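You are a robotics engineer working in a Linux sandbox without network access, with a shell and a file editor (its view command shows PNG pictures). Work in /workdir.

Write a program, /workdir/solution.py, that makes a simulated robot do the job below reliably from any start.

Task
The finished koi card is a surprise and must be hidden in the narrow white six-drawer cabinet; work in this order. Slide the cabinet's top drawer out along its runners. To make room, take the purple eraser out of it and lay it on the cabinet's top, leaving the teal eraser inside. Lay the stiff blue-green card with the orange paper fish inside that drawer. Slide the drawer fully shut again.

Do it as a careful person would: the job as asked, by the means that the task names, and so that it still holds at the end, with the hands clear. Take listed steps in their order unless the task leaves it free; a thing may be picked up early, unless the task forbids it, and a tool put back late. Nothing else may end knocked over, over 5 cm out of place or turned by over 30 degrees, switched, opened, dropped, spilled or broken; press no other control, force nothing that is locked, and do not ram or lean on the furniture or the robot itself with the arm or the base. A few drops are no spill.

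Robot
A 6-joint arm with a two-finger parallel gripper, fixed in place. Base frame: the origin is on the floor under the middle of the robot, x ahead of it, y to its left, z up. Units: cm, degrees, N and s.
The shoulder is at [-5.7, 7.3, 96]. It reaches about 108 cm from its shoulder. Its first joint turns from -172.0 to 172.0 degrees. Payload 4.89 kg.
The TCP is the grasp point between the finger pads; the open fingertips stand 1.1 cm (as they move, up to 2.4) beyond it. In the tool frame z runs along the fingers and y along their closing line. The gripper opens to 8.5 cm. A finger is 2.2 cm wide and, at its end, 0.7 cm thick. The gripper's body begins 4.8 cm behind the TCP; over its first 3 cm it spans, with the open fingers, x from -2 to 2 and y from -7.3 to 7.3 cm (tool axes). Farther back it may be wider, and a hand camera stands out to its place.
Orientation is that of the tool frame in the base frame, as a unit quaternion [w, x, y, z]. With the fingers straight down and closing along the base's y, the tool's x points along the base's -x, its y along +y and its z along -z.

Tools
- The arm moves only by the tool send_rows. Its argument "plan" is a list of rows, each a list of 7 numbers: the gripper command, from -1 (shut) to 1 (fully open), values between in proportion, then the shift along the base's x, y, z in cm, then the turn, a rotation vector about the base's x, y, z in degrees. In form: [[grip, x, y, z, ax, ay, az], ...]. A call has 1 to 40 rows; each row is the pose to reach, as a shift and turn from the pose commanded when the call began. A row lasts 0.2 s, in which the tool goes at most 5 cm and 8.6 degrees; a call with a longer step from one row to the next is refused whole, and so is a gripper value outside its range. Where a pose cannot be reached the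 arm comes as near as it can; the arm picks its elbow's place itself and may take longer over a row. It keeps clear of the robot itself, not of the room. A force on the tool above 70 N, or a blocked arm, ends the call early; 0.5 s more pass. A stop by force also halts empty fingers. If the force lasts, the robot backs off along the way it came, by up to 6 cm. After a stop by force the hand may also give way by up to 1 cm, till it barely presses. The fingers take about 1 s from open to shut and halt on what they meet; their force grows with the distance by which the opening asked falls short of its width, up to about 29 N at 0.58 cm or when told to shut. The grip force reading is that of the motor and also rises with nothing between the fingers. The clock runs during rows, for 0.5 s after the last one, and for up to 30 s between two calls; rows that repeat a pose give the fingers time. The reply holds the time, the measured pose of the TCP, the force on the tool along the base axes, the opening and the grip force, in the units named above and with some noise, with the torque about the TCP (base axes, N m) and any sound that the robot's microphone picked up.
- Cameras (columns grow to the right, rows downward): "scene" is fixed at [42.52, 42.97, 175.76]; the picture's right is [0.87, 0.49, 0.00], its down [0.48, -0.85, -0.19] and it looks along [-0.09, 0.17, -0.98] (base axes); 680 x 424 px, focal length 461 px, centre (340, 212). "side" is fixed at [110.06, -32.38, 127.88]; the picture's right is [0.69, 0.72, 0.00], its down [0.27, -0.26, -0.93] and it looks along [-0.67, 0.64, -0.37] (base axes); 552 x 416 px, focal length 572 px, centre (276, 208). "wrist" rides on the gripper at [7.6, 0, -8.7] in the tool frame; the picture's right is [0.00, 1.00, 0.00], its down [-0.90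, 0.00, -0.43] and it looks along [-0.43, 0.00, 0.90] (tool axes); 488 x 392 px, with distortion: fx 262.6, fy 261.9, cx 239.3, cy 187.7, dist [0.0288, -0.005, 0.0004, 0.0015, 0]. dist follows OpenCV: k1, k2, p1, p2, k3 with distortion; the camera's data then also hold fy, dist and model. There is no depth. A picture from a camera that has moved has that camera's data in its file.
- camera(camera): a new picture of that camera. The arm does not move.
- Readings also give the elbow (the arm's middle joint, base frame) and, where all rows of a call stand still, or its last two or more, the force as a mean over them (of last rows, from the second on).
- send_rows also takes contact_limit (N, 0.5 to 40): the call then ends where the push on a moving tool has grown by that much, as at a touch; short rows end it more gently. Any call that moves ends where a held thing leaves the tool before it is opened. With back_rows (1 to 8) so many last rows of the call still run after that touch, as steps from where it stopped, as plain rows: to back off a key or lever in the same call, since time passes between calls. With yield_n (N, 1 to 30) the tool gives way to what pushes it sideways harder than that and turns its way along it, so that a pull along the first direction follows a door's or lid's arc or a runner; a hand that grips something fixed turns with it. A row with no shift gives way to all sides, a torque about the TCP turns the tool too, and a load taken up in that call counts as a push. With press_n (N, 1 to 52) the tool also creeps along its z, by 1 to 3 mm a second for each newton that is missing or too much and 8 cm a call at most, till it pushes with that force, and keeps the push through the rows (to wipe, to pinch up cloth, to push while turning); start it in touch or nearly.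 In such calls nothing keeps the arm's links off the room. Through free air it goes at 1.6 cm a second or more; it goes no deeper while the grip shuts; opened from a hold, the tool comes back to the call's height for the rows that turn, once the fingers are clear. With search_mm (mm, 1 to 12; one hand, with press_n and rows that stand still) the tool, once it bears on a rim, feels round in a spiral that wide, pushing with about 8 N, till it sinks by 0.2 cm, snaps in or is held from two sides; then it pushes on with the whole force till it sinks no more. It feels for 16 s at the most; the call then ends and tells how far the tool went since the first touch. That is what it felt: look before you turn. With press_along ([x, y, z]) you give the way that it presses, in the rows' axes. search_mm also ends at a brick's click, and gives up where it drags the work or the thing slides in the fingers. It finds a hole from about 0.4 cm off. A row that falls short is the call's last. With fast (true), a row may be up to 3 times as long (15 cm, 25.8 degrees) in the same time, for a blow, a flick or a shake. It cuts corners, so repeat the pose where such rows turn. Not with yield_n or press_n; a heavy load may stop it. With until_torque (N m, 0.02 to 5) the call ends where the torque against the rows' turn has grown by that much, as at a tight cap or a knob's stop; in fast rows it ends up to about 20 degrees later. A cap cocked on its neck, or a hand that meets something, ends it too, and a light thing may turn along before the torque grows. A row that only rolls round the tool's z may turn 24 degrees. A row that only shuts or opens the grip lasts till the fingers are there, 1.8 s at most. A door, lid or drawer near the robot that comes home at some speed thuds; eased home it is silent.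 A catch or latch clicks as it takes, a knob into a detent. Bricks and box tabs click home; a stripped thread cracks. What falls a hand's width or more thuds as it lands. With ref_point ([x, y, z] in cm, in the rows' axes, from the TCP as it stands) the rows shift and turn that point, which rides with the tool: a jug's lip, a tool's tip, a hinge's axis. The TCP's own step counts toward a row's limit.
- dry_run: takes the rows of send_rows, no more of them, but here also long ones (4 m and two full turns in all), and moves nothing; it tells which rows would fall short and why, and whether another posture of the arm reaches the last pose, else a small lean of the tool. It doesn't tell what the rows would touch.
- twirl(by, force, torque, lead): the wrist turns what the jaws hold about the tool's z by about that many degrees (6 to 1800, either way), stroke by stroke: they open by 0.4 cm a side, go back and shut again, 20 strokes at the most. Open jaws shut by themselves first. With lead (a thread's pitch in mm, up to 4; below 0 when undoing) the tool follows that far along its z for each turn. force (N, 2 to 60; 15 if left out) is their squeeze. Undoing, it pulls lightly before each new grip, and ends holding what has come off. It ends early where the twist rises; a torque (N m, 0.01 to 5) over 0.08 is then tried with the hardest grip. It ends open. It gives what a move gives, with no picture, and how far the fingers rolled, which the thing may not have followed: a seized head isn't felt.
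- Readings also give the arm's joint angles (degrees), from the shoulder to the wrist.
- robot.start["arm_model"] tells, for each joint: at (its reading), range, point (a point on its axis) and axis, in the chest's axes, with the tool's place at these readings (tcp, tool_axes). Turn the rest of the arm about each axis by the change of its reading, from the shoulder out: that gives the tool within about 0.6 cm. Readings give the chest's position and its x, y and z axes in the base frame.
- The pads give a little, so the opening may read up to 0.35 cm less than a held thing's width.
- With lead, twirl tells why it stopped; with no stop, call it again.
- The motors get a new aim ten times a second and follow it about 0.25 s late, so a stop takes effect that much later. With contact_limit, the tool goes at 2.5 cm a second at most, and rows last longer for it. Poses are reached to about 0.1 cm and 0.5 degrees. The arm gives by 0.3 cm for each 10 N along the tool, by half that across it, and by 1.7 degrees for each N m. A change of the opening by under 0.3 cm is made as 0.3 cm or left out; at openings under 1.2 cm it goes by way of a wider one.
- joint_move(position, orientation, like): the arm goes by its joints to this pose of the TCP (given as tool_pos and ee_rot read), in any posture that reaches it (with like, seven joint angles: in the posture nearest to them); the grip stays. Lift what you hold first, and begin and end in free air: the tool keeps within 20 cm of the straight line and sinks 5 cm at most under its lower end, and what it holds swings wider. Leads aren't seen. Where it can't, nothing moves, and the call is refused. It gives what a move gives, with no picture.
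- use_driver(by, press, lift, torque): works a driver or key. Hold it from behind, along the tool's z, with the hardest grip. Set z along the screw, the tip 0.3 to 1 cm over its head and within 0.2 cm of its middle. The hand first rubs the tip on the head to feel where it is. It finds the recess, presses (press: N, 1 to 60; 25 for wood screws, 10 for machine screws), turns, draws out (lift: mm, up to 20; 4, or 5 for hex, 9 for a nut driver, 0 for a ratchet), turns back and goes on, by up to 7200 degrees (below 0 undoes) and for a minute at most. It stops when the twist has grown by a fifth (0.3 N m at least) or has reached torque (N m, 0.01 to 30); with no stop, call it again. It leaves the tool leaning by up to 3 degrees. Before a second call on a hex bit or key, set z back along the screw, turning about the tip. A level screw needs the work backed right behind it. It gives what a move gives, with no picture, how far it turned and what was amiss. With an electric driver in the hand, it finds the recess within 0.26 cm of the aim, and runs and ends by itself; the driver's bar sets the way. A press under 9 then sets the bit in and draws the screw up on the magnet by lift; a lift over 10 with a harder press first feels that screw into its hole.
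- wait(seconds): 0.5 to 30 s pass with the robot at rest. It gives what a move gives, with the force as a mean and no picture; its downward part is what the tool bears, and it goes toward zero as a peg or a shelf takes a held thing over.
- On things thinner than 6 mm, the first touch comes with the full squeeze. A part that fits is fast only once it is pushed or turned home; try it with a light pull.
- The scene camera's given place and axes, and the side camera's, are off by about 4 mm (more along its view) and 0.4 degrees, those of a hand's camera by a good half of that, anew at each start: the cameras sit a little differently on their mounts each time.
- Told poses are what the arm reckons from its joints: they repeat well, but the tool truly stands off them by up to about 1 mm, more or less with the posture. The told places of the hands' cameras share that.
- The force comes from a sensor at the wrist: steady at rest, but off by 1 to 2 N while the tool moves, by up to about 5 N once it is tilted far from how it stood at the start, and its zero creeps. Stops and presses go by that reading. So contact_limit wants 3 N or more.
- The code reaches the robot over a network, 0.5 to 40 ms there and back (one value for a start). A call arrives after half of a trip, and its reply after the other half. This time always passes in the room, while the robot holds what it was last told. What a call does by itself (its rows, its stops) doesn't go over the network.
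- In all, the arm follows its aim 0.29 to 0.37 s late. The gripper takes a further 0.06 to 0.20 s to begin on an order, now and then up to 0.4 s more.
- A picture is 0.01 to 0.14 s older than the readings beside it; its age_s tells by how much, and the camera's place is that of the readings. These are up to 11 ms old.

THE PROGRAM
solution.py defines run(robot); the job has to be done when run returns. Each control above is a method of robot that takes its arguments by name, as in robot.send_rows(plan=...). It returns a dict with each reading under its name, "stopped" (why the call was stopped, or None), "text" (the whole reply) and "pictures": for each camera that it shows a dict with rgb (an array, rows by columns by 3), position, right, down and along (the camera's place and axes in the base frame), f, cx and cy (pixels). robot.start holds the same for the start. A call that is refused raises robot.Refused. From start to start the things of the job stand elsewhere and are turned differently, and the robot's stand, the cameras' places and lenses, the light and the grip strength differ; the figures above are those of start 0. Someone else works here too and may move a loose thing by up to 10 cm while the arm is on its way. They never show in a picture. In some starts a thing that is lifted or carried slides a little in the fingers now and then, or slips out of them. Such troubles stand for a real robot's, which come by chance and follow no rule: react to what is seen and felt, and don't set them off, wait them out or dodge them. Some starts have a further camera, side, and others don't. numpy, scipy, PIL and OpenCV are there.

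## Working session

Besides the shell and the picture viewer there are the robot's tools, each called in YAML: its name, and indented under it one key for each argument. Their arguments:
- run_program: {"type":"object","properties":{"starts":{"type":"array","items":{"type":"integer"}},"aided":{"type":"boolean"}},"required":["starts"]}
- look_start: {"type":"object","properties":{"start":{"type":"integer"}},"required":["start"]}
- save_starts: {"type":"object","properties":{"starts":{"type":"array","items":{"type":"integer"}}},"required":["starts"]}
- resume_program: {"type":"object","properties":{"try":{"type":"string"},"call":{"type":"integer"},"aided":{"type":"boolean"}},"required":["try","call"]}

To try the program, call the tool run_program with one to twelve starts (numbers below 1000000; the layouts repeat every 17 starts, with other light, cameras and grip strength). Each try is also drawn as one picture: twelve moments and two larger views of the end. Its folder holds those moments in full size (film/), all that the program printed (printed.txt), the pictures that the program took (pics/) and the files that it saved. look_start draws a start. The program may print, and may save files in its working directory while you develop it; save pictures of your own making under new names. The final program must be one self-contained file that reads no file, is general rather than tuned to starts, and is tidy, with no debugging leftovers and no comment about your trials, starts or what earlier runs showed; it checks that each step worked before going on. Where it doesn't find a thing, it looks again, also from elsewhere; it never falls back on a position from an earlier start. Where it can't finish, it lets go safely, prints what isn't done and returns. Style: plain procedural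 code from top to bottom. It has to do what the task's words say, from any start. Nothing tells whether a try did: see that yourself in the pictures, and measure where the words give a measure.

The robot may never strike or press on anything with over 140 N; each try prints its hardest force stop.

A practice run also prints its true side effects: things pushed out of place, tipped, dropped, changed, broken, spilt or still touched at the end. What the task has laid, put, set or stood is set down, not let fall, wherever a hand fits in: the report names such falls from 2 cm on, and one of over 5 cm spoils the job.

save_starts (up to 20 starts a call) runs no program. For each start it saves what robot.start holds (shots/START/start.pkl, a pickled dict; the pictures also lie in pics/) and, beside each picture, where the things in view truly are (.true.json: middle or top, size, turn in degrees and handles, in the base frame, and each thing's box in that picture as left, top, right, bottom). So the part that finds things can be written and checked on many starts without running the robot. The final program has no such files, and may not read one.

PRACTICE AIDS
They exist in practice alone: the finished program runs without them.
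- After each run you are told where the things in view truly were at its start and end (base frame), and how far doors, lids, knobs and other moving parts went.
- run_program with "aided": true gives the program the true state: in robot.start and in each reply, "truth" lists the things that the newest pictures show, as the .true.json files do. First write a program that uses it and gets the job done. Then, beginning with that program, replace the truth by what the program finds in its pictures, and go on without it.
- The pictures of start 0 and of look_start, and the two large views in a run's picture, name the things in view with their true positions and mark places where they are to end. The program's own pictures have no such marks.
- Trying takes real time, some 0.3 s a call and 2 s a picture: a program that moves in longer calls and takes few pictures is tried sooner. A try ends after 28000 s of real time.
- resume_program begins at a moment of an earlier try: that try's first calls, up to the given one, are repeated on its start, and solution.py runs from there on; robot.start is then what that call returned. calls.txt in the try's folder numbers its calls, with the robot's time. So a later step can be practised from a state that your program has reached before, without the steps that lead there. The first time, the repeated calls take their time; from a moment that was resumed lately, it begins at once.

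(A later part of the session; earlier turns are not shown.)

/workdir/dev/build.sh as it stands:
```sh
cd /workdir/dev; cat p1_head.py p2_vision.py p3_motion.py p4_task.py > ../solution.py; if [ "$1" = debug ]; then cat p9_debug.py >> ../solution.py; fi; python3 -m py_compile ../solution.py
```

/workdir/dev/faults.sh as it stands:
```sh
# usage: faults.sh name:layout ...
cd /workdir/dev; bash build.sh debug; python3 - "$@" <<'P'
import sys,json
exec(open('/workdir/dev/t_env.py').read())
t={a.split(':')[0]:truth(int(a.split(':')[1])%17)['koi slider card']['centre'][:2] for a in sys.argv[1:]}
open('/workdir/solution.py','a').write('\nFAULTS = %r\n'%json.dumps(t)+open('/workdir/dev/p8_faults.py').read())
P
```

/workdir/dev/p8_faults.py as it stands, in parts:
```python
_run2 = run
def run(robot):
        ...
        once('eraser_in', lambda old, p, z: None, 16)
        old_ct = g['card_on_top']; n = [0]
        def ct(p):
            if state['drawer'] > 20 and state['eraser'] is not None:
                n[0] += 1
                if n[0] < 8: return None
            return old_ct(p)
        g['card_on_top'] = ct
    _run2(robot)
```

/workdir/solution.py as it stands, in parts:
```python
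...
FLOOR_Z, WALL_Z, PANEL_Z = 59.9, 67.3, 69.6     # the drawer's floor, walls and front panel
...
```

```bash
cd /workdir && sed -n 420,860p solution.py
```

```text
    boxes = np.array(boxes)
    cos, sin = np.cos(np.radians(boxes[:, 6])), np.sin(np.radians(boxes[:, 6]))
    x, y, z = np.moveaxis(spheres[:, None, :3] - boxes[:, :3], -1, 0)
    beyond = np.abs(np.stack([x * cos + y * sin, y * cos - x * sin, z], -1)) - boxes[:, 3:6]
    distance = np.linalg.norm(np.maximum(beyond, 0), axis=-1) + np.minimum(beyond.max(-1), 0)
    return distance.min(1) - spheres[:, 3]


def clearance(shape, poses, boxes):
    return gaps(np.vstack([placed(shape, *pose) for pose in poses]), boxes).min()


def arm_at(joints):
    """For these joint angles: the tool's pose, and each joint's point and axis, in the base frame."""
    model = state['arm']
    axes, origin, points, directions = np.eye(3), state['chest'], [], []
    rotations = Rotation.from_rotvec(np.radians(joints - model['at'])[:, None] * model['axis']).as_matrix()
    for point, axis, rotation in zip(model['point'], model['axis'], rotations):
        points.append(origin + axes @ point)
        directions.append(axes @ axis)
        axes = axes @ rotation
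        origin = points[-1] - axes @ point
    return origin + axes @ model['tcp'], axes @ model['tool_axes'].T, np.array(points), np.array(directions)


def arm_heading(point):
    """The heading, in the cabinet's frame, of the arm as it reaches for this point."""
    x, y, _ = point - from_base(state['arm']['point'][0] + state['chest'], np.eye(3))[0]
    return np.degrees(np.arctan2(y, x) - np.arcsin(min(1.0, 13.3 / np.hypot(x, y))))


def solve_arm(point, axes, wrist_over=False):
    """Joint angles for a pose, or None. With wrist_over, the wrist lies above a level hand instead of under it."""
    swing = wrap(arm_heading(point) + np.degrees(np.arctan2(state['axes'][1, 0], state['axes'][0, 0])))
    joints = np.array([swing, 45, 0, 95, 30, -60, 0] if wrist_over else [swing, 45, 0, 95, 150, 80, 0], float)
    point, axes = to_base(point, axes)
    twist = arm_at(joints)[1].T @ axes
    joints[6] = np.degrees(np.arctan2(twist[1, 0] - twist[0, 1], twist[0, 0] + twist[1, 1]))
    low, high = state['arm']['range'].T
    for _ in range(40):
        tcp, tool, points, directions = arm_at(joints)
        miss = np.concatenate([point - tcp, 20 * np.radians(rotation_between(tool, axes))])
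        if np.linalg.norm(miss) < 0.05:
            wrist_bend = -joints[5] if wrist_over else joints[5]
            return joints if joints[3] > 12 and wrist_bend > 12 and abs(joints[6]) < high[6] - 8 else None
        jacobian = np.vstack([np.cross(directions, tcp - points).T, 20 * directions.T])
        change = np.degrees(jacobian.T @ np.linalg.solve(jacobian @ jacobian.T + np.eye(6), miss))
        joints = joints + change * min(1.0, 25 / np.abs(change).max())
        joints[6] = wrap(joints[6])
        joints[:6] = np.clip(joints[:6], low[:6], high[:6])
    return None


def arm_fits(poses, wrist_over=False):
    """Whether the arm reaches these poses with its forearm and wrist clear of the furniture."""
    for pose in poses:
        joints = solve_arm(*pose, wrist_over)
        if joints is None:
            return False
        _, _, points, directions = arm_at(joints)
        elbow, forearm, wrist = (from_base(p, np.eye(3))[0] for p in points[3:6])
        inward = (wrist - forearm) / np.linalg.norm(wrist - forearm)
        link = state['axes'].T @ directions[5]
        spheres = np.vstack([rod(elbow, forearm, 5.5), rod(forearm - 3 * inward, forearm + 3 * inward, 6.5),
                             rod(forearm, wrist, 4.8), rod(wrist - 2.5 * link, wrist + 2.5 * link, 4.5)])
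        if gaps(spheres, furniture() + [cabinet_top()]).min() < 1.0:
            return False
    return True


# ---------------------------------------------------------------- moving

def tool_pose():
    w, x, y, z = state['reading']['ee_rot']
    return from_base(np.array(state['reading']['tool_pos'], float), Rotation.from_quat([x, y, z, w]).as_matrix())


def opening_now():
    return state['reading']['gripper_width']


def lean_and_closing(point, axes):
    """A pose's lean from straight down, and its closing heading counted within the wrist's range."""
    normal = np.cross(-Z, axes[:, 2])
    lean = normal / max(np.linalg.norm(normal), 1e-9) * np.degrees(np.arccos(np.clip(-axes[2, 2], -1, 1)))
    closing = turn(lean, -1) @ axes[:, 1]
    middle = arm_heading(point) + (270 if state['wrist_over'] else 90)
    return lean, middle + wrap(np.degrees(np.arctan2(closing[1], closing[0])) - middle)


def path_through(poses, step, degrees):
    """Poses along straight lines through the given ones, no farther apart than the step and the turn."""
    path = []
    for start, end in zip(poses, poses[1:]):
        (lean0, closing0), (lean1, closing1) = lean_and_closing(*start), lean_and_closing(*end)
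        angle = np.linalg.norm(lean1 - lean0) + abs(closing1 - closing0)
        count = max(1, int(np.ceil(max(np.linalg.norm(end[0] - start[0]) / step, angle / degrees))))
        for share in np.arange(1, count + 1) / count:
            axes = turn(lean0 + share * (lean1 - lean0), 1) @ fingers_down(closing0 + share * (closing1 - closing0))
            path.append((start[0] + share * (end[0] - start[0]), axes))
    return path


def rows_for(path):
    here, now = tool_pose()
    grip = float(state['opening'] / 4.25 - 1)
    steps = [np.array([point - here, rotation_between(now, axes)]) @ state['axes'].T for point, axes in path]
    return [[grip] + step.ravel().tolist() for step in steps]


def move(robot, poses, opening=None, step=3.0, degrees=6.0, **options):
    """Go through the poses. True if the last one was reached and nothing ended the call."""
    if opening is not None:
        state['opening'] = opening
    path = path_through([tool_pose()] + list(poses), step, degrees)
    while path:
        start = tool_pose()[1]
        count = sum(1 for _ in itertools.takewhile(
            lambda pose: angle_between(start, pose[1]) < 150, path[:38]))
        part, path = path[:max(count, 1)], path[max(count, 1):]
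        state['reading'] = robot.send_rows(plan=rows_for(part + part[-1:]), **options)
        if state['reading']['stopped'] or np.linalg.norm(tool_pose()[0] - part[-1][0]) > 1.0:
            return False
    return True


def shift(robot, offset, **options):
    point, axes = tool_pose()
    return move(robot, [(point + offset, axes)], **options)


def set_grip(robot, opening, **options):
    state['opening'] = opening
    state['reading'] = robot.send_rows(plan=rows_for([tool_pose()] * 4), **options)


def in_reach(robot, poses):
    """Whether the robot itself says that it can go through these poses from where it is."""
    path = []
    for start, end in zip([tool_pose()] + poses, poses):
        path += path_through([start, end], 25.0, 60.0)
    return 'every row is in reach' in robot.dry_run(plan=rows_for(path))['text']


def raised(point):
    return np.append(point[:2], max(point[2], CLEAR_Z))


def way_to(point, axes):
    """Up, across above the cabinet and down to a pose."""
    here, now = tool_pose()
    return [(raised(here), now), (raised(point), axes), (point, axes)]


def travel(robot, point, axes, opening=None, wrist_over=False):
    """A move through free air, to a pose with the wrist in the given posture. True if it got there."""
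    if state['wrist_over'] != wrist_over:
        swing_wrist(robot, wrist_over)
    way = way_to(point, axes)
    if move(robot, way, opening):
        return True
    if state['reading']['stopped']:
        return False
    here, now = tool_pose()
    return move(robot, [(np.append(here[:2], CLEAR_Z), now)] + way[1:])


def swing_wrist(robot, over):
    """Change the wrist's posture by two moves of the joints, high above the drawer and with an empty hand."""
    point, pitches = np.array([0.0, -14.0, 98.0]), {False: 80, True: 30}
    move(robot, way_to(point, reaching(90, pitches[not over]))[:2])
    start, end = np.array(state['reading']['joint angles'], float), solve_arm(point, reaching(90, pitches[over]), over)
    if end is None:
        raise GiveUp('the wrist has no room to swing over')
    for joints in ((start + end) / 2, end):
        position, axes = arm_at(joints)[:2]
        x, y, z, w = Rotation.from_matrix(axes).as_quat()
        state['reading'] = robot.joint_move(position=position.tolist(), orientation=[w, x, y, z], like=joints.tolist())
    state['wrist_over'] = state['reading']['joint angles'][5] < 0
    if state['wrist_over'] != over:
        raise GiveUp('the wrist did not swing over')


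def let_go(robot, depth=0.0):
    """Lower whatever is held, by so much at most, till it touches; then open the fingers and draw the hand back."""
    if state['opening'] == 0:
        if depth > 0:
            shift(robot, -depth * Z, step=0.3, contact_limit=3.5)
        set_grip(robot, min(opening_now() + 2.5, 8.5))
        shift(robot, -3.5 * tool_pose()[1][:, 2], step=0.5, contact_limit=8)
    point, axes = tool_pose()
    move(robot, [(raised(point), axes)], step=1.0, contact_limit=10)


def look(robot, camera='wrist'):
    return robot.camera(camera=camera)['pictures'][camera]


# ---------------------------------------------------------------- looking round

def look_at_top(robot):
    travel(robot, np.array([0.0, 1.0, 100.0]), fingers_down(180), 8.5)
    return look(robot)


def look_in_drawer(robot):
    """A picture of the open drawer. Notes how far it is out and where the teal eraser lies in it."""
    travel(robot, np.array([0.0, -21.0, 94.0]), turn(X, -8) @ fingers_down(180), 8.5)
    picture = look(robot)
    note_drawer(picture)
    state['teal'] = find_eraser(*drawer_view(picture, ERASER_THICK / 2), 'teal') or state['teal']
    return picture


def other_views(robot, y):
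    """Pictures of the cabinet round this y, by the fixed camera and by the hand's camera from several places."""
    yield look(robot, 'scene')
    stands = ((7, 4, 96, 0, 180), (-7, 4, 96, 0, 180), (0, 12, 88, 15, 180), (-4, 0, 100, 0, 90))
    for x, back, z, lean, closing in stands:
        travel(robot, np.array([x, min(y - back, 4.0), z], float), turn(X, lean) @ fingers_down(closing), 8.5)
        yield look(robot)


def find_cabinet(robot):
    for swing in (0, -30, 55, -50):
        state['origin'], state['axes'] = np.zeros(3), np.eye(3)
        if swing:
            point, axes = tool_pose()
            aside = turn(Z, swing) @ np.append(point[:2] * 48 / np.linalg.norm(point[:2]), 104)
            travel(robot, aside, turn(Z, swing) @ axes)
        picture = look(robot, 'scene')
        for origin, yaw in cabinet_guesses(picture):
            state['origin'], state['axes'] = origin, turn(Z, yaw)
            if swing == 0 and card_on_top(picture) is None:
                continue
            close = look_at_top(robot)
            if refine_cabinet(close) and refine_cabinet(close):
                state['card'] = card_on_top(close)
                return
    raise GiveUp('the cabinet was not found')


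def card_on_top(picture):
    card = find_card(*top_view(picture, CARD_THICK))
    return card if card is not None and card['middle'][1] > 0 else None


def survey_top(robot):
    """Note where the card and the purple eraser now lie on the cabinet; None for what isn't seen there."""
    picture = look_at_top(robot)
    state['card'], state['eraser'] = card_on_top(picture), eraser_in(picture, TOP_Z)


def note_drawer(picture):
    out = drawer_seen_out(picture)
    if out is not None and abs(out - state['drawer']) > 0.8:
        state['drawer'] = min(max(out, 0.0), TRAVEL)


# ---------------------------------------------------------------- the drawer

def handle_pose(out, lean, pitch=None):
    """The grip on the handle: flat near the cabinet, steeper near the robot."""
    if pitch is None:
        pitch = np.interp(out, (4, 24), (46, 65))
    axes = reaching(90, pitch) @ turn(Y, lean)
    return HANDLE - out * Y - 0.8 * axes[:, 2], axes


def way_off_handle(out, lean):
    point, axes = handle_pose(out, lean)
    back = point - np.interp(out, (4, 24), (9.0, 2.6)) * axes[:, 2]
    return [(back, axes), (back + 6 * Z, axes), (np.array([0.0, max(back[1], -28.0), CLEAR_Z]), axes)]


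def handle_path(start, end, lean):
    return [handle_pose(out, lean) for out in np.linspace(start, end, 8)]


def choose_lean(robot, out):
    """The least sideways lean of the hand with which the arm clears its own stand when the drawer is out."""
    while out > 20:
        for lean in (0, 10, 18, 26):
            path = handle_path(0, out, lean) + way_off_handle(out, lean)
            if arm_fits(path[:1]) and in_reach(robot, path):
                return lean, out
        out -= 3
    raise GiveUp('the arm cannot follow the drawer')


def take_handle(robot, lean):
    way = way_off_handle(state['drawer'], lean)
    travel(robot, *way[2], 3.2)
    move(robot, [way[1], way[0]], step=2.0)
    if move(robot, [handle_pose(state['drawer'], lean)], step=0.5, contact_limit=8):
        set_grip(robot, 0.0, yield_n=4)
        if 0.7 < opening_now() < 1.8:
            return True
    leave_handle(robot, lean)
    return False


def leave_handle(robot, lean):
    set_grip(robot, 3.2)
    way = way_off_handle(state['drawer'], lean)
    offset = tool_pose()[0] - handle_pose(state['drawer'], lean)[0]
    move(robot, [(way[0][0] + np.clip(offset, -1, 1), way[0][1])], step=1.0)
    move(robot, way[1:], step=2.0)


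def slide_drawer(robot, out, lean, limit, step):
    """With the handle in the hand, slide the drawer till it is so far out or resists. True if it got there."""
    offset = tool_pose()[0] - handle_pose(state['drawer'], lean)[0]
    path = [(point + offset, axes) for point, axes in handle_path(state['drawer'], out, lean)[1:]]
    arrived = move(robot, path, step=step, contact_limit=limit)
    point, axes = tool_pose()
    state['drawer'] = HANDLE[1] - (point - offset + 0.8 * axes[:, 2])[1]
    return arrived


def open_drawer(robot):
    state['lean'], out = choose_lean(robot, TRAVEL - 0.3)
    for _ in range(4):
        if take_handle(robot, state['lean']):
            if state['drawer'] < 0.5:
                slide_drawer(robot, -1.0, state['lean'], 6, 0.15)
                state['drawer'], state['shut_at'] = 0.0, tool_pose()[0][1]
            if slide_drawer(robot, out - 1.5, state['lean'], 25, 0.8):
                if not slide_drawer(robot, out, state['lean'], 10, 0.2) and state['drawer'] < out - 0.6:
                    slide_drawer(robot, out, state['lean'], 14, 0.2)
            leave_handle(robot, state['lean'])
        if state['drawer'] < 15:
            picture = look_at_top(robot)
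            if state['drawer'] < 0.5:
                refine_cabinet(picture)
            note_drawer(picture)
        else:
            look_in_drawer(robot)
        if state['drawer'] > out - 2.0:
            return
    raise GiveUp('the drawer did not come out')


def shut_drawer(robot):
    for _ in range(4):
        home = False
        if take_handle(robot, state['lean']):
            if state['drawer'] < 2.0 or slide_drawer(robot, 1.5, state['lean'], 20, 0.8):
                resisted = not slide_drawer(robot, -1.2, state['lean'], 12, 0.15)
                home = resisted and tool_pose()[0][1] > state['shut_at'] - 0.3
            leave_handle(robot, state['lean'])
        seen = drawer_seen_out(look_at_top(robot) if state['drawer'] < 15 else look_in_drawer(robot))
        if home and (seen is None or seen < 0.4):
            return
        if seen is not None:
            state['drawer'] = max(seen, 0.0)
    raise GiveUp('the drawer did not shut')


# ---------------------------------------------------------------- the eraser

def pads_round(place, z, axes, grip):
    """The TCP with the pads' lowest part round a place on a surface at height z, and the tips just off that surface."""
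    tip = fingertip(grip['width'])
    height = 0.25 + np.abs(axes[2]) @ (1.1, grip['opening'] / 2 + 0.7, tip)
    pad = np.array([(x, 0, tip - back) for x in np.linspace(-1.1, 1.1, 9) for back in np.linspace(0, 2, 9)]) @ axes.T
    low = pad[pad[:, 2] < max(ERASER_THICK - height, pad[:, 2].min() + 0.1)]
    return np.append(place - low[:, :2].mean(0), z + height)


def eraser_grips():
    """Ways to grip an eraser, the plainest first. Closing and offset count from the eraser's long axis."""
    grips = []
    pitches = (0, 12, -12, 24, -24, 35, -35, 44, -44, 53, -53, 62, -62)
    for closing, pitch in itertools.product(range(0, 360, 15), pitches):
        skew = abs(wrap(closing - 90, 180))
        cos, sin, _ = heading(skew)
        width = min((ERASER_WIDTH + 2.2 * sin) / max(cos, 0.01), ERASER_LENGTH * sin + ERASER_WIDTH * cos)
        openings = (4.6, 3.6) if skew <= 15 else (5.6, 4.6) if skew <= 30 else (8.3, 7.4)
        offsets, rolls = ((0, 1, -1, 1.8, -1.8), (0, 10, -10)) if skew <= 30 else ((0,), (0, 4, -4))
        for offset, roll, opening in itertools.product(offsets, rolls, openings):
            cost = min(skew / 10, 5) + abs(offset) + abs(pitch) / 16 + abs(roll) / 4 + 2 * (opening != openings[0])
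            grips.append({'cost': cost, 'closing': closing, 'offset': offset, 'pitch': pitch, 'roll': roll,
                          'opening': opening, 'width': width})
    return sorted(grips, key=lambda grip: grip['cost'])


def ways_down(eraser, grip, boxes):
    """The free ways down to the eraser with this grip, straight or by way of the drawer's middle, and their room."""
    axes = fingers_down(eraser['yaw'] + grip['closing']) @ turn(X, grip['roll']) @ turn(Y, grip['pitch'])
    place = eraser['middle'] + grip['offset'] * heading(eraser['yaw'])[:2]
    point = pads_round(place, eraser['z'], axes, grip)
    shape, surface = hand_shape(grip['opening']), box((-50, 50), (-50, 50), (0, eraser['z']))
    if clearance(shape, [(point, axes)], boxes + [surface]) < 0.1:
        return
    if clearance(shape, [(point, axes)], [eraser_box(eraser)]) < 0.45:
        return
    body = eraser_shape(eraser)
    held = np.column_stack([(body[:, :3] - point) @ axes, body[:, 3]])
    hover = point + axes[:, 2] * 1.8 / axes[2, 2]
    inward = np.zeros(3)
    if eraser['z'] < TOP_Z:
        inward[:2] = np.clip(place, (-6, 10 - state['drawer']), (6, -11)) - place
    for shaft in (hover, hover + inward / 2, hover + inward):
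        way = [(np.append(shaft[:2], CLEAR_Z), axes), (shaft, axes), (hover, axes), (point, axes)]
        path = path_through(way, 1.2, 10)
        room = min(clearance(shape, path, boxes), clearance(held, path[:-2], boxes) + 0.3)
        if room > 0.1:
            yield way, room
        if room > 1.2:
            return


def plan_eraser_grip(robot, eraser, others, failed):
    """The plainest grip that leaves the hand and the arm room and is unlike the failed ones, with its way down."""
    boxes = furniture() + others + ([cabinet_top()] if eraser['z'] < TOP_Z else [])
    options = []
    for grip in eraser_grips() + [{'cost': np.inf}]:
        options.sort(key=lambda option: option['cost'])
        while options and options[0]['cost'] <= grip['cost']:
            best = options.pop(0)
            way = best['way']
            if arm_fits(way[::-1], best['over']) and (best['over'] or in_reach(robot, way_to(*way[0]) + way[1:])):
                return best
        if grip['cost'] == np.inf:
            raise GiveUp('the hand has no room to grip the purple eraser')
        for (way, room), over in itertools.product(ways_down(eraser, grip, boxes), (False, True)):
            repeats = sum(old['over'] == over and angle_between(old['way'][0][1], way[0][1]) < 30 for old in failed)
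            cost = grip['cost'] + 12 * max(0.0, 1.2 - room) + 4 * over + 5 * repeats
            options.append(dict(grip, cost=cost, way=way, over=over))


def eraser_in(picture, z):
    view = top_view if z == TOP_Z else drawer_view
    return find_eraser(*view(picture, ERASER_THICK / 2), 'purple')


def close_in(robot, eraser, way):
    """Bring the open fingers over the eraser, looking on the way. Its small shift across them, or None if it's gone."""
    high, shaft, hover, _ = way
    if not move(robot, [(np.append(high[0][:2], max(shaft[0][2] + 3, 74.0)), high[1])], step=2.0):
```

```bash
cd /workdir && sed -n 860,1290p solution.py
```

```text
    if not move(robot, [(np.append(high[0][:2], max(shaft[0][2] + 3, 74.0)), high[1])], step=2.0):
        return None
    seen = eraser
    for pose in [shaft, hover] if np.linalg.norm(shaft[0] - hover[0]) > 0.5 else [hover]:
        if not move(robot, [pose], step=1.0, contact_limit=7):
            return None
        seen = eraser_in(look(robot), eraser['z']) or seen
        if np.linalg.norm(seen['sleeve'] - eraser['sleeve']) > 1.2 or abs(wrap(seen['yaw'] - eraser['yaw'], 180)) > 15:
            return None
    across = heading(eraser['yaw'] + 90)
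    return across * (across[:2] @ (seen['sleeve'] - eraser['sleeve']))


def close_on_eraser(robot, grip):
    """Shut the fingers. On a slanting eraser the hand draws back as their tips advance, so that it can turn square."""
    point, axes = tool_pose()
    for opening in np.arange(grip['width'], ERASER_WIDTH + 0.3, -0.8):
        move(robot, [(point - (fingertip(opening) - fingertip(grip['width'])) * axes[:, 2], axes)], opening)
        if opening_now() > opening + 0.4:
            break
    set_grip(robot, 0.0)
    for _ in range(2):
        if ERASER_WIDTH + 0.3 < opening_now() < ERASER_LENGTH - 0.4:
            set_grip(robot, opening_now() + 0.8)
            set_grip(robot, 0.0)


def pick_eraser(robot, eraser, grip):
    """True if the eraser is in the hand, lifted clear of the drawer."""
    high, shaft, hover, (point, axes) = grip['way']
    if not travel(robot, *high, grip['opening'], grip['over']):
        return False
    offset = close_in(robot, eraser, grip['way'])
    if offset is not None:
        if not move(robot, [(point + offset, axes)], step=0.3, contact_limit=4):
            shift(robot, 0.15 * Z)
        if tool_pose()[0][2] < point[2] + 0.65:
            close_on_eraser(robot, grip)
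    holding = state['opening'] == 0 and 0.7 < opening_now() < grip['opening'] - 0.3
    if not holding and state['opening'] == 0:
        set_grip(robot, grip['opening'])
    state['held_at'] = tool_pose()[0][2] - eraser['z']
    top = (np.append(shaft[0][:2], TOP_Z + 1.8 + min(state['held_at'], 6.0)), axes)
    way = [hover, shaft, top] if offset is not None else [shaft, top] if state['held_at'] < 6 else [top]
    return move(robot, way, step=1.2) and holding and opening_now() > 0.7


def plan_eraser_place(grip, card):
    """A pose that sets the held eraser on the cabinet's top, well inside its edges and out of the card's way."""
    here = tool_pose()
    closing = lean_and_closing(*here)[1]
    routes = [route_boxes(route) for route in card_routes(card, [])[:25]] if card else []
    spots = []
    for x, y in itertools.product(np.arange(-11.0, 11.1, 2.0), np.arange(6.0, 22.1, 2.0)):
        sphere = np.array([[x, y, TOP_Z, 4.2]])
        room = max((gaps(sphere, boxes)[0] for boxes in routes), default=2.0)
        spots.append((-min(room, 2.0) + 0.04 * np.hypot(x, y - 13), x, y))
    shape = hand_shape(grip['opening'])
    for _, x, y in sorted(spots):
        for change in (0, 30, -30, 60, -60, 90, -90, 130, -130, 180):
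            axes = fingers_down(closing + change) @ turn(Y, grip['pitch'])
            point = pads_round(np.array([x, y]), TOP_Z, axes, grip)
            point[2] = TOP_Z + state['held_at']
            above = (point + 1.8 * Z, axes)
            if arm_fits([above, (point, axes), (point + 6 * Z, axes)], grip['over']):
                path = path_through([here, above], 3.0, 15.0)
                if clearance(shape, path + [(point, axes)], furniture()) > 0.8 and arm_fits(path[::3], grip['over']):
                    return point, axes
    raise GiveUp('no place for the eraser is in reach')


def lay_eraser(robot, grip):
    point, axes = plan_eraser_place(grip, state['card'])
    if move(robot, [(point + 1.8 * Z, axes)], step=1.5, degrees=5.0) and opening_now() > 0.7:
        move(robot, [(point - 0.9 * Z, axes)], step=0.2, contact_limit=3.5)
    set_grip(robot, grip['opening'])
    shift(robot, 3 * Z, step=1.0)


def seek_eraser(robot):
    """The purple eraser, in the drawer or else on the cabinet."""
    eraser = eraser_in(look_in_drawer(robot), FLOOR_Z)
    if eraser is not None:
        return eraser
    survey_top(robot)
    if state['eraser'] is not None:
        return state['eraser']
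    for picture in itertools.chain(other_views(robot, -14), other_views(robot, 12)):
        eraser = eraser_in(picture, FLOOR_Z) or eraser_in(picture, TOP_Z)
        if eraser is not None:
            return eraser
    raise GiveUp('the purple eraser was not found')


def lies_well(eraser, card):
    """Whether the eraser lies wholly on the cabinet's top and off the card."""
    if eraser is None or eraser['z'] < TOP_Z:
        return False
    ends = eraser_shape(eraser)
    inside = np.abs(ends[:, 0]).max() < TOP_WIDTH / 2 - 1.1 and ends[:, 1].min() > 1.1
    return inside and (card is None or gaps(ends, [card_box(card)]).min() > -0.2)


def take_out_eraser(robot):
    failed = []
    for _ in range(8):
        eraser = state['eraser'] = seek_eraser(robot)
        if lies_well(eraser, state['card']):
            return
        others = [eraser_box(state['teal'])] if state['teal'] else []
        if state['card'] and eraser['z'] < TOP_Z:
            others.append(card_box(state['card']))
        failed = [old for old in failed if np.linalg.norm(old['sleeve'] - eraser['sleeve']) < 1.0]
        grip = plan_eraser_grip(robot, eraser, others, failed)
        if pick_eraser(robot, eraser, grip):
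            lay_eraser(robot, grip)
            survey_top(robot)
            if lies_well(state['eraser'], state['card']):
                return
        failed.append(dict(grip, sleeve=eraser['sleeve']))
    raise GiveUp('the purple eraser would not stay on the cabinet')


# ---------------------------------------------------------------- sliding the card to the edge

def route_boxes(route):
    return [card_box({'middle': place[:2], 'yaw': place[2]}) for place in route]


def card_outline(place, z=TOP_Z):
    corners = [(x * CARD_LENGTH / 2, y * CARD_WIDTH / 2, 0) for x, y in ((1, 1), (-1, 1), (-1, -1), (1, -1), (1, 1))]
    outline = np.vstack([rod(start, end) for start, end in zip(corners, corners[1:])])
    return placed(outline, np.append(place[:2], z + 0.2), turn(Z, place[2]))


def card_routes(card, boxes):
    """Routes of (x, y, yaw) that bring a long side of the card to the front edge, the best first."""
    start, change = card['middle'], wrap(-card['yaw'], 180)
    boxes = boxes + [box((-TOP_WIDTH / 2, TOP_WIDTH / 2), (RACK_Y, TOP_DEPTH), (TOP_Z, TOP_Z + 2))]
    wanted = min(1.2, gaps(card_outline([*start, card['yaw']]), boxes).min())
    shares = np.linspace(0, 1, 13)
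    routes = []
    for x, (first, last) in itertools.product((-8.5, -5.0, -1.5, 2.0, 5.0), ((0, 1), (0.5, 1), (0, 0.5))):
        end = np.array([x, 5.5])
        for via in ((start + end) / 2, np.array([x, start[1]]), np.array([start[0], end[1]])):
            places = [np.interp(shares, (0, 0.5, 1), (start[k], via[k], end[k])) for k in (0, 1)]
            route = np.column_stack(places + [card['yaw'] + change * np.interp(shares, (first, last), (0, 1))])
            route = np.vstack([route, [x, CARD_WIDTH / 2 - OVERHANG, route[-1, 2]]])
            room = gaps(np.vstack([card_outline(place) for place in route]), boxes).min()
            length = np.linalg.norm(via - start) + np.linalg.norm(end - via)
            routes.append((30 * max(0.0, wanted - room) + length + 0.3 * abs(x + 2), len(routes), route))
    return [route for _, _, route in sorted(routes)]


def plan_press(card, route):
    """Poses with both fingertips on the card, off the fish and over the cabinet, that take it along the route."""
    tips = np.array([(x * 1.2, y * 2.6, 0) for x in (-1, 1) for y in (-1, -0.6, 0.6, 1)])
    fish = box((card['fish'] - 2.6, card['fish'] + 2.8), (-1.8, 1.8), (-1, 1))
    change = route[-1, 2] - route[0, 2]
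    easy = arm_heading(np.append(card['middle'], 0)) + 90 - change / 3
    options = []
    for along, across, skew, pitch in itertools.product(np.arange(-4, 5.1, 1.0), np.arange(-4, 4.1, 0.5),
                                                        (0, 25, -25, 50, -50, 75, -75, 100), (0, 18, 32, 45)):
        options.append((np.hypot(along, across) + abs(skew) / 25 + pitch / 8, along, across, skew, pitch))
    shape = hand_shape(3.6)
    for _, along, across, skew, pitch in sorted(options):
        on_card = (along, across, 0) + tips @ turn(Z, easy + skew - 90 - card['yaw']).T
        if (np.abs(on_card[:, :2]) > (CARD_LENGTH / 2 - 0.6, CARD_WIDTH / 2 - 0.6)).any():
            continue
        if gaps(np.column_stack([on_card, np.zeros(len(tips))]), [fish]).min() < 0.8:
            continue
        on_top = np.vstack([np.append(place[:2], 0) + on_card @ turn(Z, place[2]).T for place in route])
        if np.abs(on_top[:, 0]).max() > TOP_WIDTH / 2 - 0.8 or on_top[:, 1].min() < 0.8:
            continue
        poses = []
        for place in route:
            axes = fingers_down(easy + skew + place[2] - card['yaw']) @ turn(Y, -pitch) @ turn(Z, 180 * (pitch > 35))
            lowest = np.array([-1.1 * np.sign(round(axes[2, 0], 3)), 0, fingertip(3.6)])
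            spot = np.append(place[:2], TOP_Z + CARD_THICK) + turn(Z, place[2]) @ (along, across, 0)
            poses.append((spot - axes @ lowest, axes))
        if arm_fits([poses[0], (raised(poses[0][0]), poses[0][1])] + poses[2::3] + poses[-1:]):
            if clearance(shape, poses, furniture()) > 0.8:
                return poses
    return None


def still_there(card, picture):
    """Whether a close picture shows the card's colour where the card was, and nowhere else on the cabinet."""
    view, on_top = top_view(picture, CARD_THICK)
    seen = find_card(view, on_top)
    if seen is not None:
        return np.linalg.norm(seen['middle'] - card['middle']) < 1.2 and abs(wrap(seen['yaw'] - card['yaw'])) < 10
    tinted = (card_tint(view, on_top) > 0.14) & view['valid'] & on_top
    places = np.column_stack(np.broadcast_arrays(view['x'][tinted], view['y'][tinted], TOP_Z, 0.0))
    return len(places) * view['step'] ** 2 > 20 and np.mean(gaps(places, [card_box(card)]) < 1.0) > 0.97


def circling(poses):
    """The path through the poses with small circles laid over it: the card turns only while it slides."""
    path = path_through(poses, 0.7, 2.0)
    if angle_between(poses[0][1], poses[-1][1]) < 10:
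        return path
    radii = [min(1.0, (k + 1) / 2, (len(path) - 1 - k) / 2) for k in range(len(path))]
    return [(point + radii[k] * heading(60 * k), axes) for k, (point, axes) in enumerate(path)]


def drag_card(robot, card, poses):
    """Press the fingertips on the card and draw it through the poses, unless it has been moved meanwhile."""
    point, axes = poses[0]
    if not travel(robot, point + 5 * Z, axes, 8.5) or not still_there(card, look(robot)):
        return
    set_grip(robot, 3.6)
    move(robot, [(point + 1.2 * Z, axes)], step=1.5)
    touched = not move(robot, [(point - 0.6 * Z, axes)], step=0.2, contact_limit=4)
    rise = (tool_pose()[0] - point)[2]
    if touched and abs(rise) < 0.5 and still_there(card, look(robot)):
        move(robot, circling([(p + rise * Z, a) for p, a in poses]), step=2.0, press_n=10, press_along=[0, 0, -1])
    shift(robot, 3 * Z, step=0.8)


def overhang(card):
    return CARD_WIDTH / 2 - card['middle'][1]


def lined_up(card, degrees):
    return abs(wrap(card['yaw'], 180)) < degrees and -10.0 < card['middle'][0] < 6.5


def ready_to_pinch(card):
    return lined_up(card, 7) and abs(overhang(card) - OVERHANG) < 0.5


def slide_card(robot, card):
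    """One stroke toward the front edge: first into line with it, then over it."""
    if lined_up(card, 15) and card['middle'][1] < 7.5:
        end = [np.clip(card['middle'][0], -8.5, 5.0), CARD_WIDTH / 2 - OVERHANG, card['yaw'] + wrap(-card['yaw'], 180)]
        routes = [np.linspace([*card['middle'], card['yaw']], end, 5)]
    else:
        routes = [route[:-1] for route in card_routes(card, [eraser_box(state['eraser'])])[:2]]
        routes.append(np.column_stack([routes[0][:7, :2], np.full(7, card['yaw'])]))
    for route in routes:
        poses = plan_press(card, route)
        if poses is not None:
            return drag_card(robot, card, poses)
    raise GiveUp('the card is out of reach')


# ---------------------------------------------------------------- laying the card in the drawer

def pinch_depth(card):
    return min(overhang(card) - TIP_GAP, 3.2)


def holds_card():
    return state['opening'] == 0 and 0.12 < opening_now() < 0.9


def leave_card(robot):
    """Open the fingers at the cabinet's edge and draw them off the card."""
    set_grip(robot, 5.0)
    point, axes = tool_pose()
    move(robot, [(point - 5 * Y - 0.6 * Z, axes), (point - 5 * Y + 6 * Z, axes)], step=1.0)


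def pinch_card(robot, card):
    """Pinch the overhanging side from the front. True if the card is between the fingers."""
    travel(robot, np.array([card['middle'][0] + 5, -5.0, 86.0]), reaching(90, 55), 8.5, True)
    if not still_there(card, look(robot)):
        return False
    direction, depth = 90 + wrap(card['yaw'], 180), pinch_depth(card)
    axes = reaching(direction, 8)
    far = np.append(card['middle'], TOP_Z + CARD_THICK / 2) + heading(direction) * CARD_WIDTH / 2
    point = far - axes[:, 2] * (CARD_WIDTH - depth + fingertip(0)) + 0.1 * Z
    before = point - (depth + 1.5) * Y - 0.6 * Z
    move(robot, [(before + 7 * Z, axes), (before + 2 * Z, axes)], 5.0, step=2.0)
    if move(robot, [(before, axes), (point - 0.6 * Z, axes), (point, axes)], step=0.5, contact_limit=5):
        set_grip(robot, 2.0)
        set_grip(robot, 0.0)
        if holds_card():
            return True
    leave_card(robot)
    return False


def laying_poses(middle, direction, pitch, depth):
    """Poses that stand the card's far side on the drawer's floor and lower its near side on the lower finger."""
    forward = heading(direction)
    far = np.append(middle, FLOOR_Z) + forward * CARD_WIDTH / 2

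    def under_edge(slope, inside, opening):
        axes = reaching(direction, pitch)
        edge = far - CARD_WIDTH * reaching(direction, slope)[:, 2]
        return edge + axes[:, 2] * (inside - fingertip(opening)) + axes[:, 1] * opening / 2, axes

    last = np.degrees(np.arcsin((0.85 + 1.8 * np.sin(np.radians(pitch))) / CARD_WIDTH))
    poses = [under_edge(pitch, depth, CARD_THICK)]
    poses += [under_edge(*values, 4.0) for values in np.linspace((pitch - 10, depth), (last, 1.8), 4)]
    point, axes = poses[-1]
    corner = np.array([0, -2.0, fingertip(4.0)])
    steeper = reaching(direction, pitch + 12)
    return poses + [(point + axes @ corner - 2.8 * forward - 0.1 * Z - steeper @ corner, steeper)]


def laying_places(front, back):
    """Places (x, y, direction, pitch) for the card, first those that leave the hand the most room behind it."""
    places = itertools.product(np.arange(-6.0, 6.1), np.arange(front + 7, back - 6), (0, 45, 90), (45, 55, 65))
    return sorted(places, key=lambda place: np.abs(np.subtract(place, (4, front + 11, 0, 45)) / (4, 4, 45, 5)).sum())


def plan_laying(depth):
    """Poses that lay the card on a free part of the drawer's floor."""
    teal = [eraser_box(state['teal'])] if state['teal'] else []
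    front, back = INNER_FRONT - state['drawer'], -1.5
    most_room, best = 0.3, None
    for x, y, direction, pitch in laying_places(front, back):
        card = {'middle': (x, y), 'yaw': direction + 90}
        outline = card_outline((x, y, card['yaw']), FLOOR_Z)
        room = min(INNER_X - np.abs(outline[:, 0]).max(), outline[:, 1].min() - front, back - outline[:, 1].max())
        if teal:
            room = min(room, gaps(eraser_shape(state['teal']), [card_box(card, FLOOR_Z)]).min())
        if room <= most_room:
            continue
        poses = laying_poses(np.array([x, y]), direction, pitch, depth)
        rising = [(point + height * Z, axes) for point, axes in (poses[0], poses[-1]) for height in (3, 6, 9, 12)]
        room = min(room, clearance(hand_shape(4.0), poses + rising, furniture() + [cabinet_top()] + teal) + 1.0)
        if room > most_room and arm_fits(poses + rising[3::4], True):
            most_room, best = room, poses
            if room >= 2.0:
                break
    if best is None:
        raise GiveUp('the drawer has no room for the card')
    return best


def lay_card(robot, poses):
    """Carry the pinched card along the drawer's middle, lower it and let go. If it can't go down, put it back."""
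    start, level = tool_pose()
    point, axes = poses[0]
    central = point - X * (point + 7.0 * axes[:, 2])[0]
    way = [(start + 2 * Z, level), (np.array([0.0, -15.0, 77.0]), reaching(90, 15)),
           (central + (PANEL_Z + 1.5 - FLOOR_Z) * Z, axes)]
    if move(robot, way, step=1.2, degrees=4.0) and holds_card():
        if move(robot, [(central + 4.5 * Z, axes), (point + 1.6 * Z, axes)], step=0.8, contact_limit=5):
            move(robot, [(point - 0.8 * Z, axes)], step=0.15, contact_limit=3)
    rise = (tool_pose()[0] - point)[2]
    if holds_card() and rise < 2.0:
        farther = np.clip(rise, -0.5, 1.0) * axes[:, 2] * [1, 1, 0] / -axes[2, 2]
        poses = [(p + farther, a) for p, a in poses]
        set_grip(robot, 1.6)
        move(robot, poses[1:2], 4.0, step=0.2)
        move(robot, poses[2:], step=0.4, degrees=2.0, contact_limit=8)
        shift(robot, 5 * Z, step=1.0)
    elif holds_card():
        if not move(robot, way[::-1], step=1.2, degrees=4.0) and holds_card():
            raise GiveUp('the card is stuck on its way')
        move(robot, [(start, level)], step=0.2, contact_limit=3)
        leave_card(robot)


def settle_card(robot):
    """Whether the card is in the drawer. If it doesn't lie level there, the fingertips ease it down."""
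    for _ in range(2):
        view, floor = drawer_view(look_in_drawer(robot), CARD_THICK)
        if find_card(view, floor) is not None:
            return True
        patches = blobs(view, (card_tint(view, floor) > 0.14) & floor)
        if not patches or patches[0]['area'] < 30:
            return False
        place = np.clip(patches[0]['middle'], (-7.5, 10 - state['drawer']), (7.5, -8))
        travel(robot, np.append(place, TOP_Z + 6), fingers_down(90), 1.5)
        move(robot, [(np.append(place, FLOOR_Z + 1.0 + fingertip(1.5)), fingers_down(90))], step=0.4, contact_limit=5)
    return True


def seek_card(robot):
    """Look for the card till it is seen on the cabinet or in the drawer. True if it lies in the drawer."""
    survey_top(robot)
    if state['card'] is not None:
        return False
    if settle_card(robot):
        return True
    for picture in itertools.chain(other_views(robot, -14), other_views(robot, 12)):
        state['card'] = card_on_top(picture)
        if state['card'] is not None or find_card(*drawer_view(picture, CARD_THICK)) is not None:
            return state['card'] is None
    raise GiveUp('the card was not found')


def hide_card(robot):
    hidden = state['card'] is None and seek_card(robot)
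    for _ in range(14):
        if not lies_well(state['eraser'], state['card']):
            take_out_eraser(robot)
        if hidden:
            return
        card = state['card']
        if card is not None and not ready_to_pinch(card):
            slide_card(robot, card)
        elif card is not None:
            look_in_drawer(robot)
            poses = plan_laying(pinch_depth(card))
            if pinch_card(robot, card):
                lay_card(robot, poses)
        hidden = seek_card(robot)
    raise GiveUp('the card would not go into the drawer')


# ---------------------------------------------------------------- the job

def run(robot):
    state.clear()
    state.update(origin=np.zeros(3), axes=np.eye(3), reading=robot.start, opening=8.5, wrist_over=False,
                 chest=np.array(robot.start['chest position'], float),
                 arm={key: np.array(value, float) for key, value in robot.start['arm_model'].items()},
                 drawer=0.0, card=None, eraser=None, teal=None)
    to_do = ['open the top drawer', 'lay the purple eraser on the cabinet', 'lay the card in the drawer',
             'shut the drawer']
    try:
        find_cabinet(robot)
        for step in (open_drawer, take_out_eraser, hide_card, shut_drawer):
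            step(robot)
            to_do.pop(0)
        print('Done: the purple eraser lies on the cabinet and the card is shut in the top drawer.')
    except (GiveUp, robot.Refused) as reason:
        print(f'Stopped: {reason}. Not done: {", ".join(to_do)}.')
        let_go(robot, tool_pose()[0][2] - FLOOR_Z)
```

```bash
cd /workdir && python3 - <<'P'
s=open('dev/p8_faults.py').read()
s=s.replace("    _run2(robot)","""    if fault == 'settle':
        old_fc = g['find_card']; m = [0]
        def fc(view, region):
            found = old_fc(view, region)
            if found is not None and view['floor'] == FLOOR_Z and m[0] == 0:
                m[0] += 1
                print('pretending the card is not level')
                return None
            return found
        g['find_card'] = fc
    _run2(robot)""")
open('dev/p8_faults.py','w').write(s)
P
bash dev/faults.sh settle:3 none:9 && tail -5 solution.py; cat dev/sum.py
```

```text
                print('pretending the card is not level')
                return None
            return found
        g['find_card'] = fc
    _run2(robot)
import sys,glob,re,collections
for d in sorted(sum((glob.glob(f'/workdir/runs/{a}*') for a in sys.argv[1:]),[]), key=lambda d:(d.split('_')[0],int(d.split('start')[-1]))):
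    try: L=open(d+'/log.txt').read().splitlines()
    except Exception as e: print(d,e); continue
    c=collections.Counter()
    for l in L:
        w=l.split()
        if w[1]=='came': c[w[2].split('<')[0]]+=1
    print(d.split('/')[-1], len(L), dict(c), open(d+'/printed.txt').read().strip()[-80:])
```

run_program:
  starts: [3,9]
  aided: true

```text
start 3: the program ran to its end; ended at 278 s after 95 calls; force stops 0; side effects: none; picture: runs/021_start3/film.png
truly, at the start (base frame, cm): top paper cabinet drawer middle [32.0, 77.9, 62.6], slid to 0.0 (shut 0.0, open 36.5); paper cabinet top top [32.0, 87.1, 72.0], turned 0.0 degrees; koi slider card middle [27.8, 83.8, 72.2], turned -70.0 degrees; stamp platform middle [72.5, 51.5, 79.1], turned 0.0 degrees
truly, at the end (base frame, cm): top paper cabinet drawer middle [32.0, 77.9, 62.6], slid to -0.0 (shut 0.0, open 36.5); eraser middle [37.0, 72.4, 72.6], turned 164.0 degrees; paper cabinet top top [32.0, 87.1, 72.0], turned 0.0 degrees; koi slider card middle [38.1, 77.3, 60.1], turned -90.0 degrees; tape roll middle [32.0, 98.0, 74.3], turned 0.0 degrees; plywood square middle [64.0, 80.0, 78.2], turned 3.0 degrees; tape roll middle [25.6, 98.0, 74.3], turned 0.0 degrees; tape roll middle [38.4, 98.0, 74.3], turned 0.0 degrees; stamp platform lid middle [72.5, 63.4, 89.4], turned to 105.0 degrees (shut -1.0, open 105.0); tape stand middle [32.0, 98.0, 74.7], turned 0.0 degrees; marker cap middle [62.6, 93.3, 91.2], turned 0.0 degrees; tape roll middle [19.2, 98.0, 74.3], turned 0.0 degrees; tape roll middle [44.8, 98.0, 74.3], turned 0.0 degrees; marker cap middle [60.2, 97.5, 91.2], turned 0.0 degrees; marker middle [62.6, 93.3, 85.8], turned 0.0 degrees
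truly, parts that move: top paper cabinet drawer slides from 0 (shut) to 365 (open) mm: 0 at the start, 0 to 363.9 on the way, -0 at the end; paper koi slides from 0 (shut) to 86 (open) mm: 0 at the start, 0 to 0.1 on the way, 0.1 at the end; stamp platform lid turns from -1 (shut) to 105 (open) degrees: 105 at the start, 105 to 105 on the way, 105 at the end; second paper cabinet drawer slides from 0 (shut) to 365 (open) mm: 0 at the start, 0 to 0 on the way, 0 at the end; third paper cabinet drawer slides from 0 (shut) to 365 (open) mm: 0 at the start, 0 to 0 on the way, 0 at the end; fourth paper cabinet drawer slides from 0 (shut) to 365 (open) mm: 0 at the start, 0 to 0 on the way, 0 at the end
fault settle
pretending the card is not level
Done: the purple eraser lies on the cabinet and the card is shut in the top drawer.

start 9: the program ran to its end; ended at 268 s after 92 calls; force stops 0; side effects: none; picture: runs/021_start9/film.png
truly, at the start (base frame, cm): top paper cabinet drawer middle [32.0, 87.9, 62.6], slid to 0.0 (shut 0.0, open 36.5); paper cabinet top top [32.0, 97.1, 72.0], turned 0.0 degrees; koi slider card middle [37.1, 84.4, 72.2], turned 101.0 degrees
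truly, at the end (base frame, cm): top paper cabinet drawer middle [32.0, 87.9, 62.6], slid to -0.0 (shut 0.0, open 36.5); eraser middle [22.7, 86.4, 72.6], turned -142.0 degrees; paper cabinet top top [32.0, 97.1, 72.0], turned 0.0 degrees; koi slider card middle [37.9, 87.6, 60.1], turned 90.0 degrees; paper koi middle [37.5, 83.5, 60.4], slid to 0.0 (shut 0.0, open 8.6); plywood square middle [64.0, 90.0, 78.2], turned 3.0 degrees; tape roll middle [32.0, 108.0, 74.3], turned 0.0 degrees; tape roll middle [25.6, 108.0, 74.3], turned 0.0 degrees; tape roll middle [38.4, 108.0, 74.3], turned 0.0 degrees; stamp platform lid middle [72.5, 73.4, 89.4], turned to 105.0 degrees (shut -1.0, open 105.0); marker cap middle [62.6, 103.3, 91.2], turned 0.0 degrees; tape stand middle [32.0, 108.0, 74.7], turned 0.0 degrees; tape roll middle [19.2, 108.0, 74.3], turned 0.0 degrees; tape roll middle [44.8, 108.0, 74.3], turned 0.0 degrees; marker cap middle [60.2, 107.5, 91.2], turned 0.0 degrees; marker middle [62.6, 103.3, 85.8], turned 0.0 degrees
truly, parts that move: top paper cabinet drawer slides from 0 (shut) to 365 (open) mm: 0 at the start, 0 to 361.6 on the way, -0 at the end; paper koi slides from 0 (shut) to 86 (open) mm: 0 at the start, 0 to 0 on the way, 0 at the end; stamp platform lid turns from -1 (shut) to 105 (open) degrees: 105 at the start, 105 to 105 on the way, 105 at the end; second paper cabinet drawer slides from 0 (shut) to 365 (open) mm: 0 at the start, 0 to 0 on the way, 0 at the end; third paper cabinet drawer slides from 0 (shut) to 365 (open) mm: 0 at the start, 0 to 0 on the way, 0 at the end; fourth paper cabinet drawer slides from 0 (shut) to 365 (open) mm: 0 at the start, 0 to 0 on the way, 0 at the end
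fault none
Done: the purple eraser lies on the cabinet and the card is shut in the top drawer.
```

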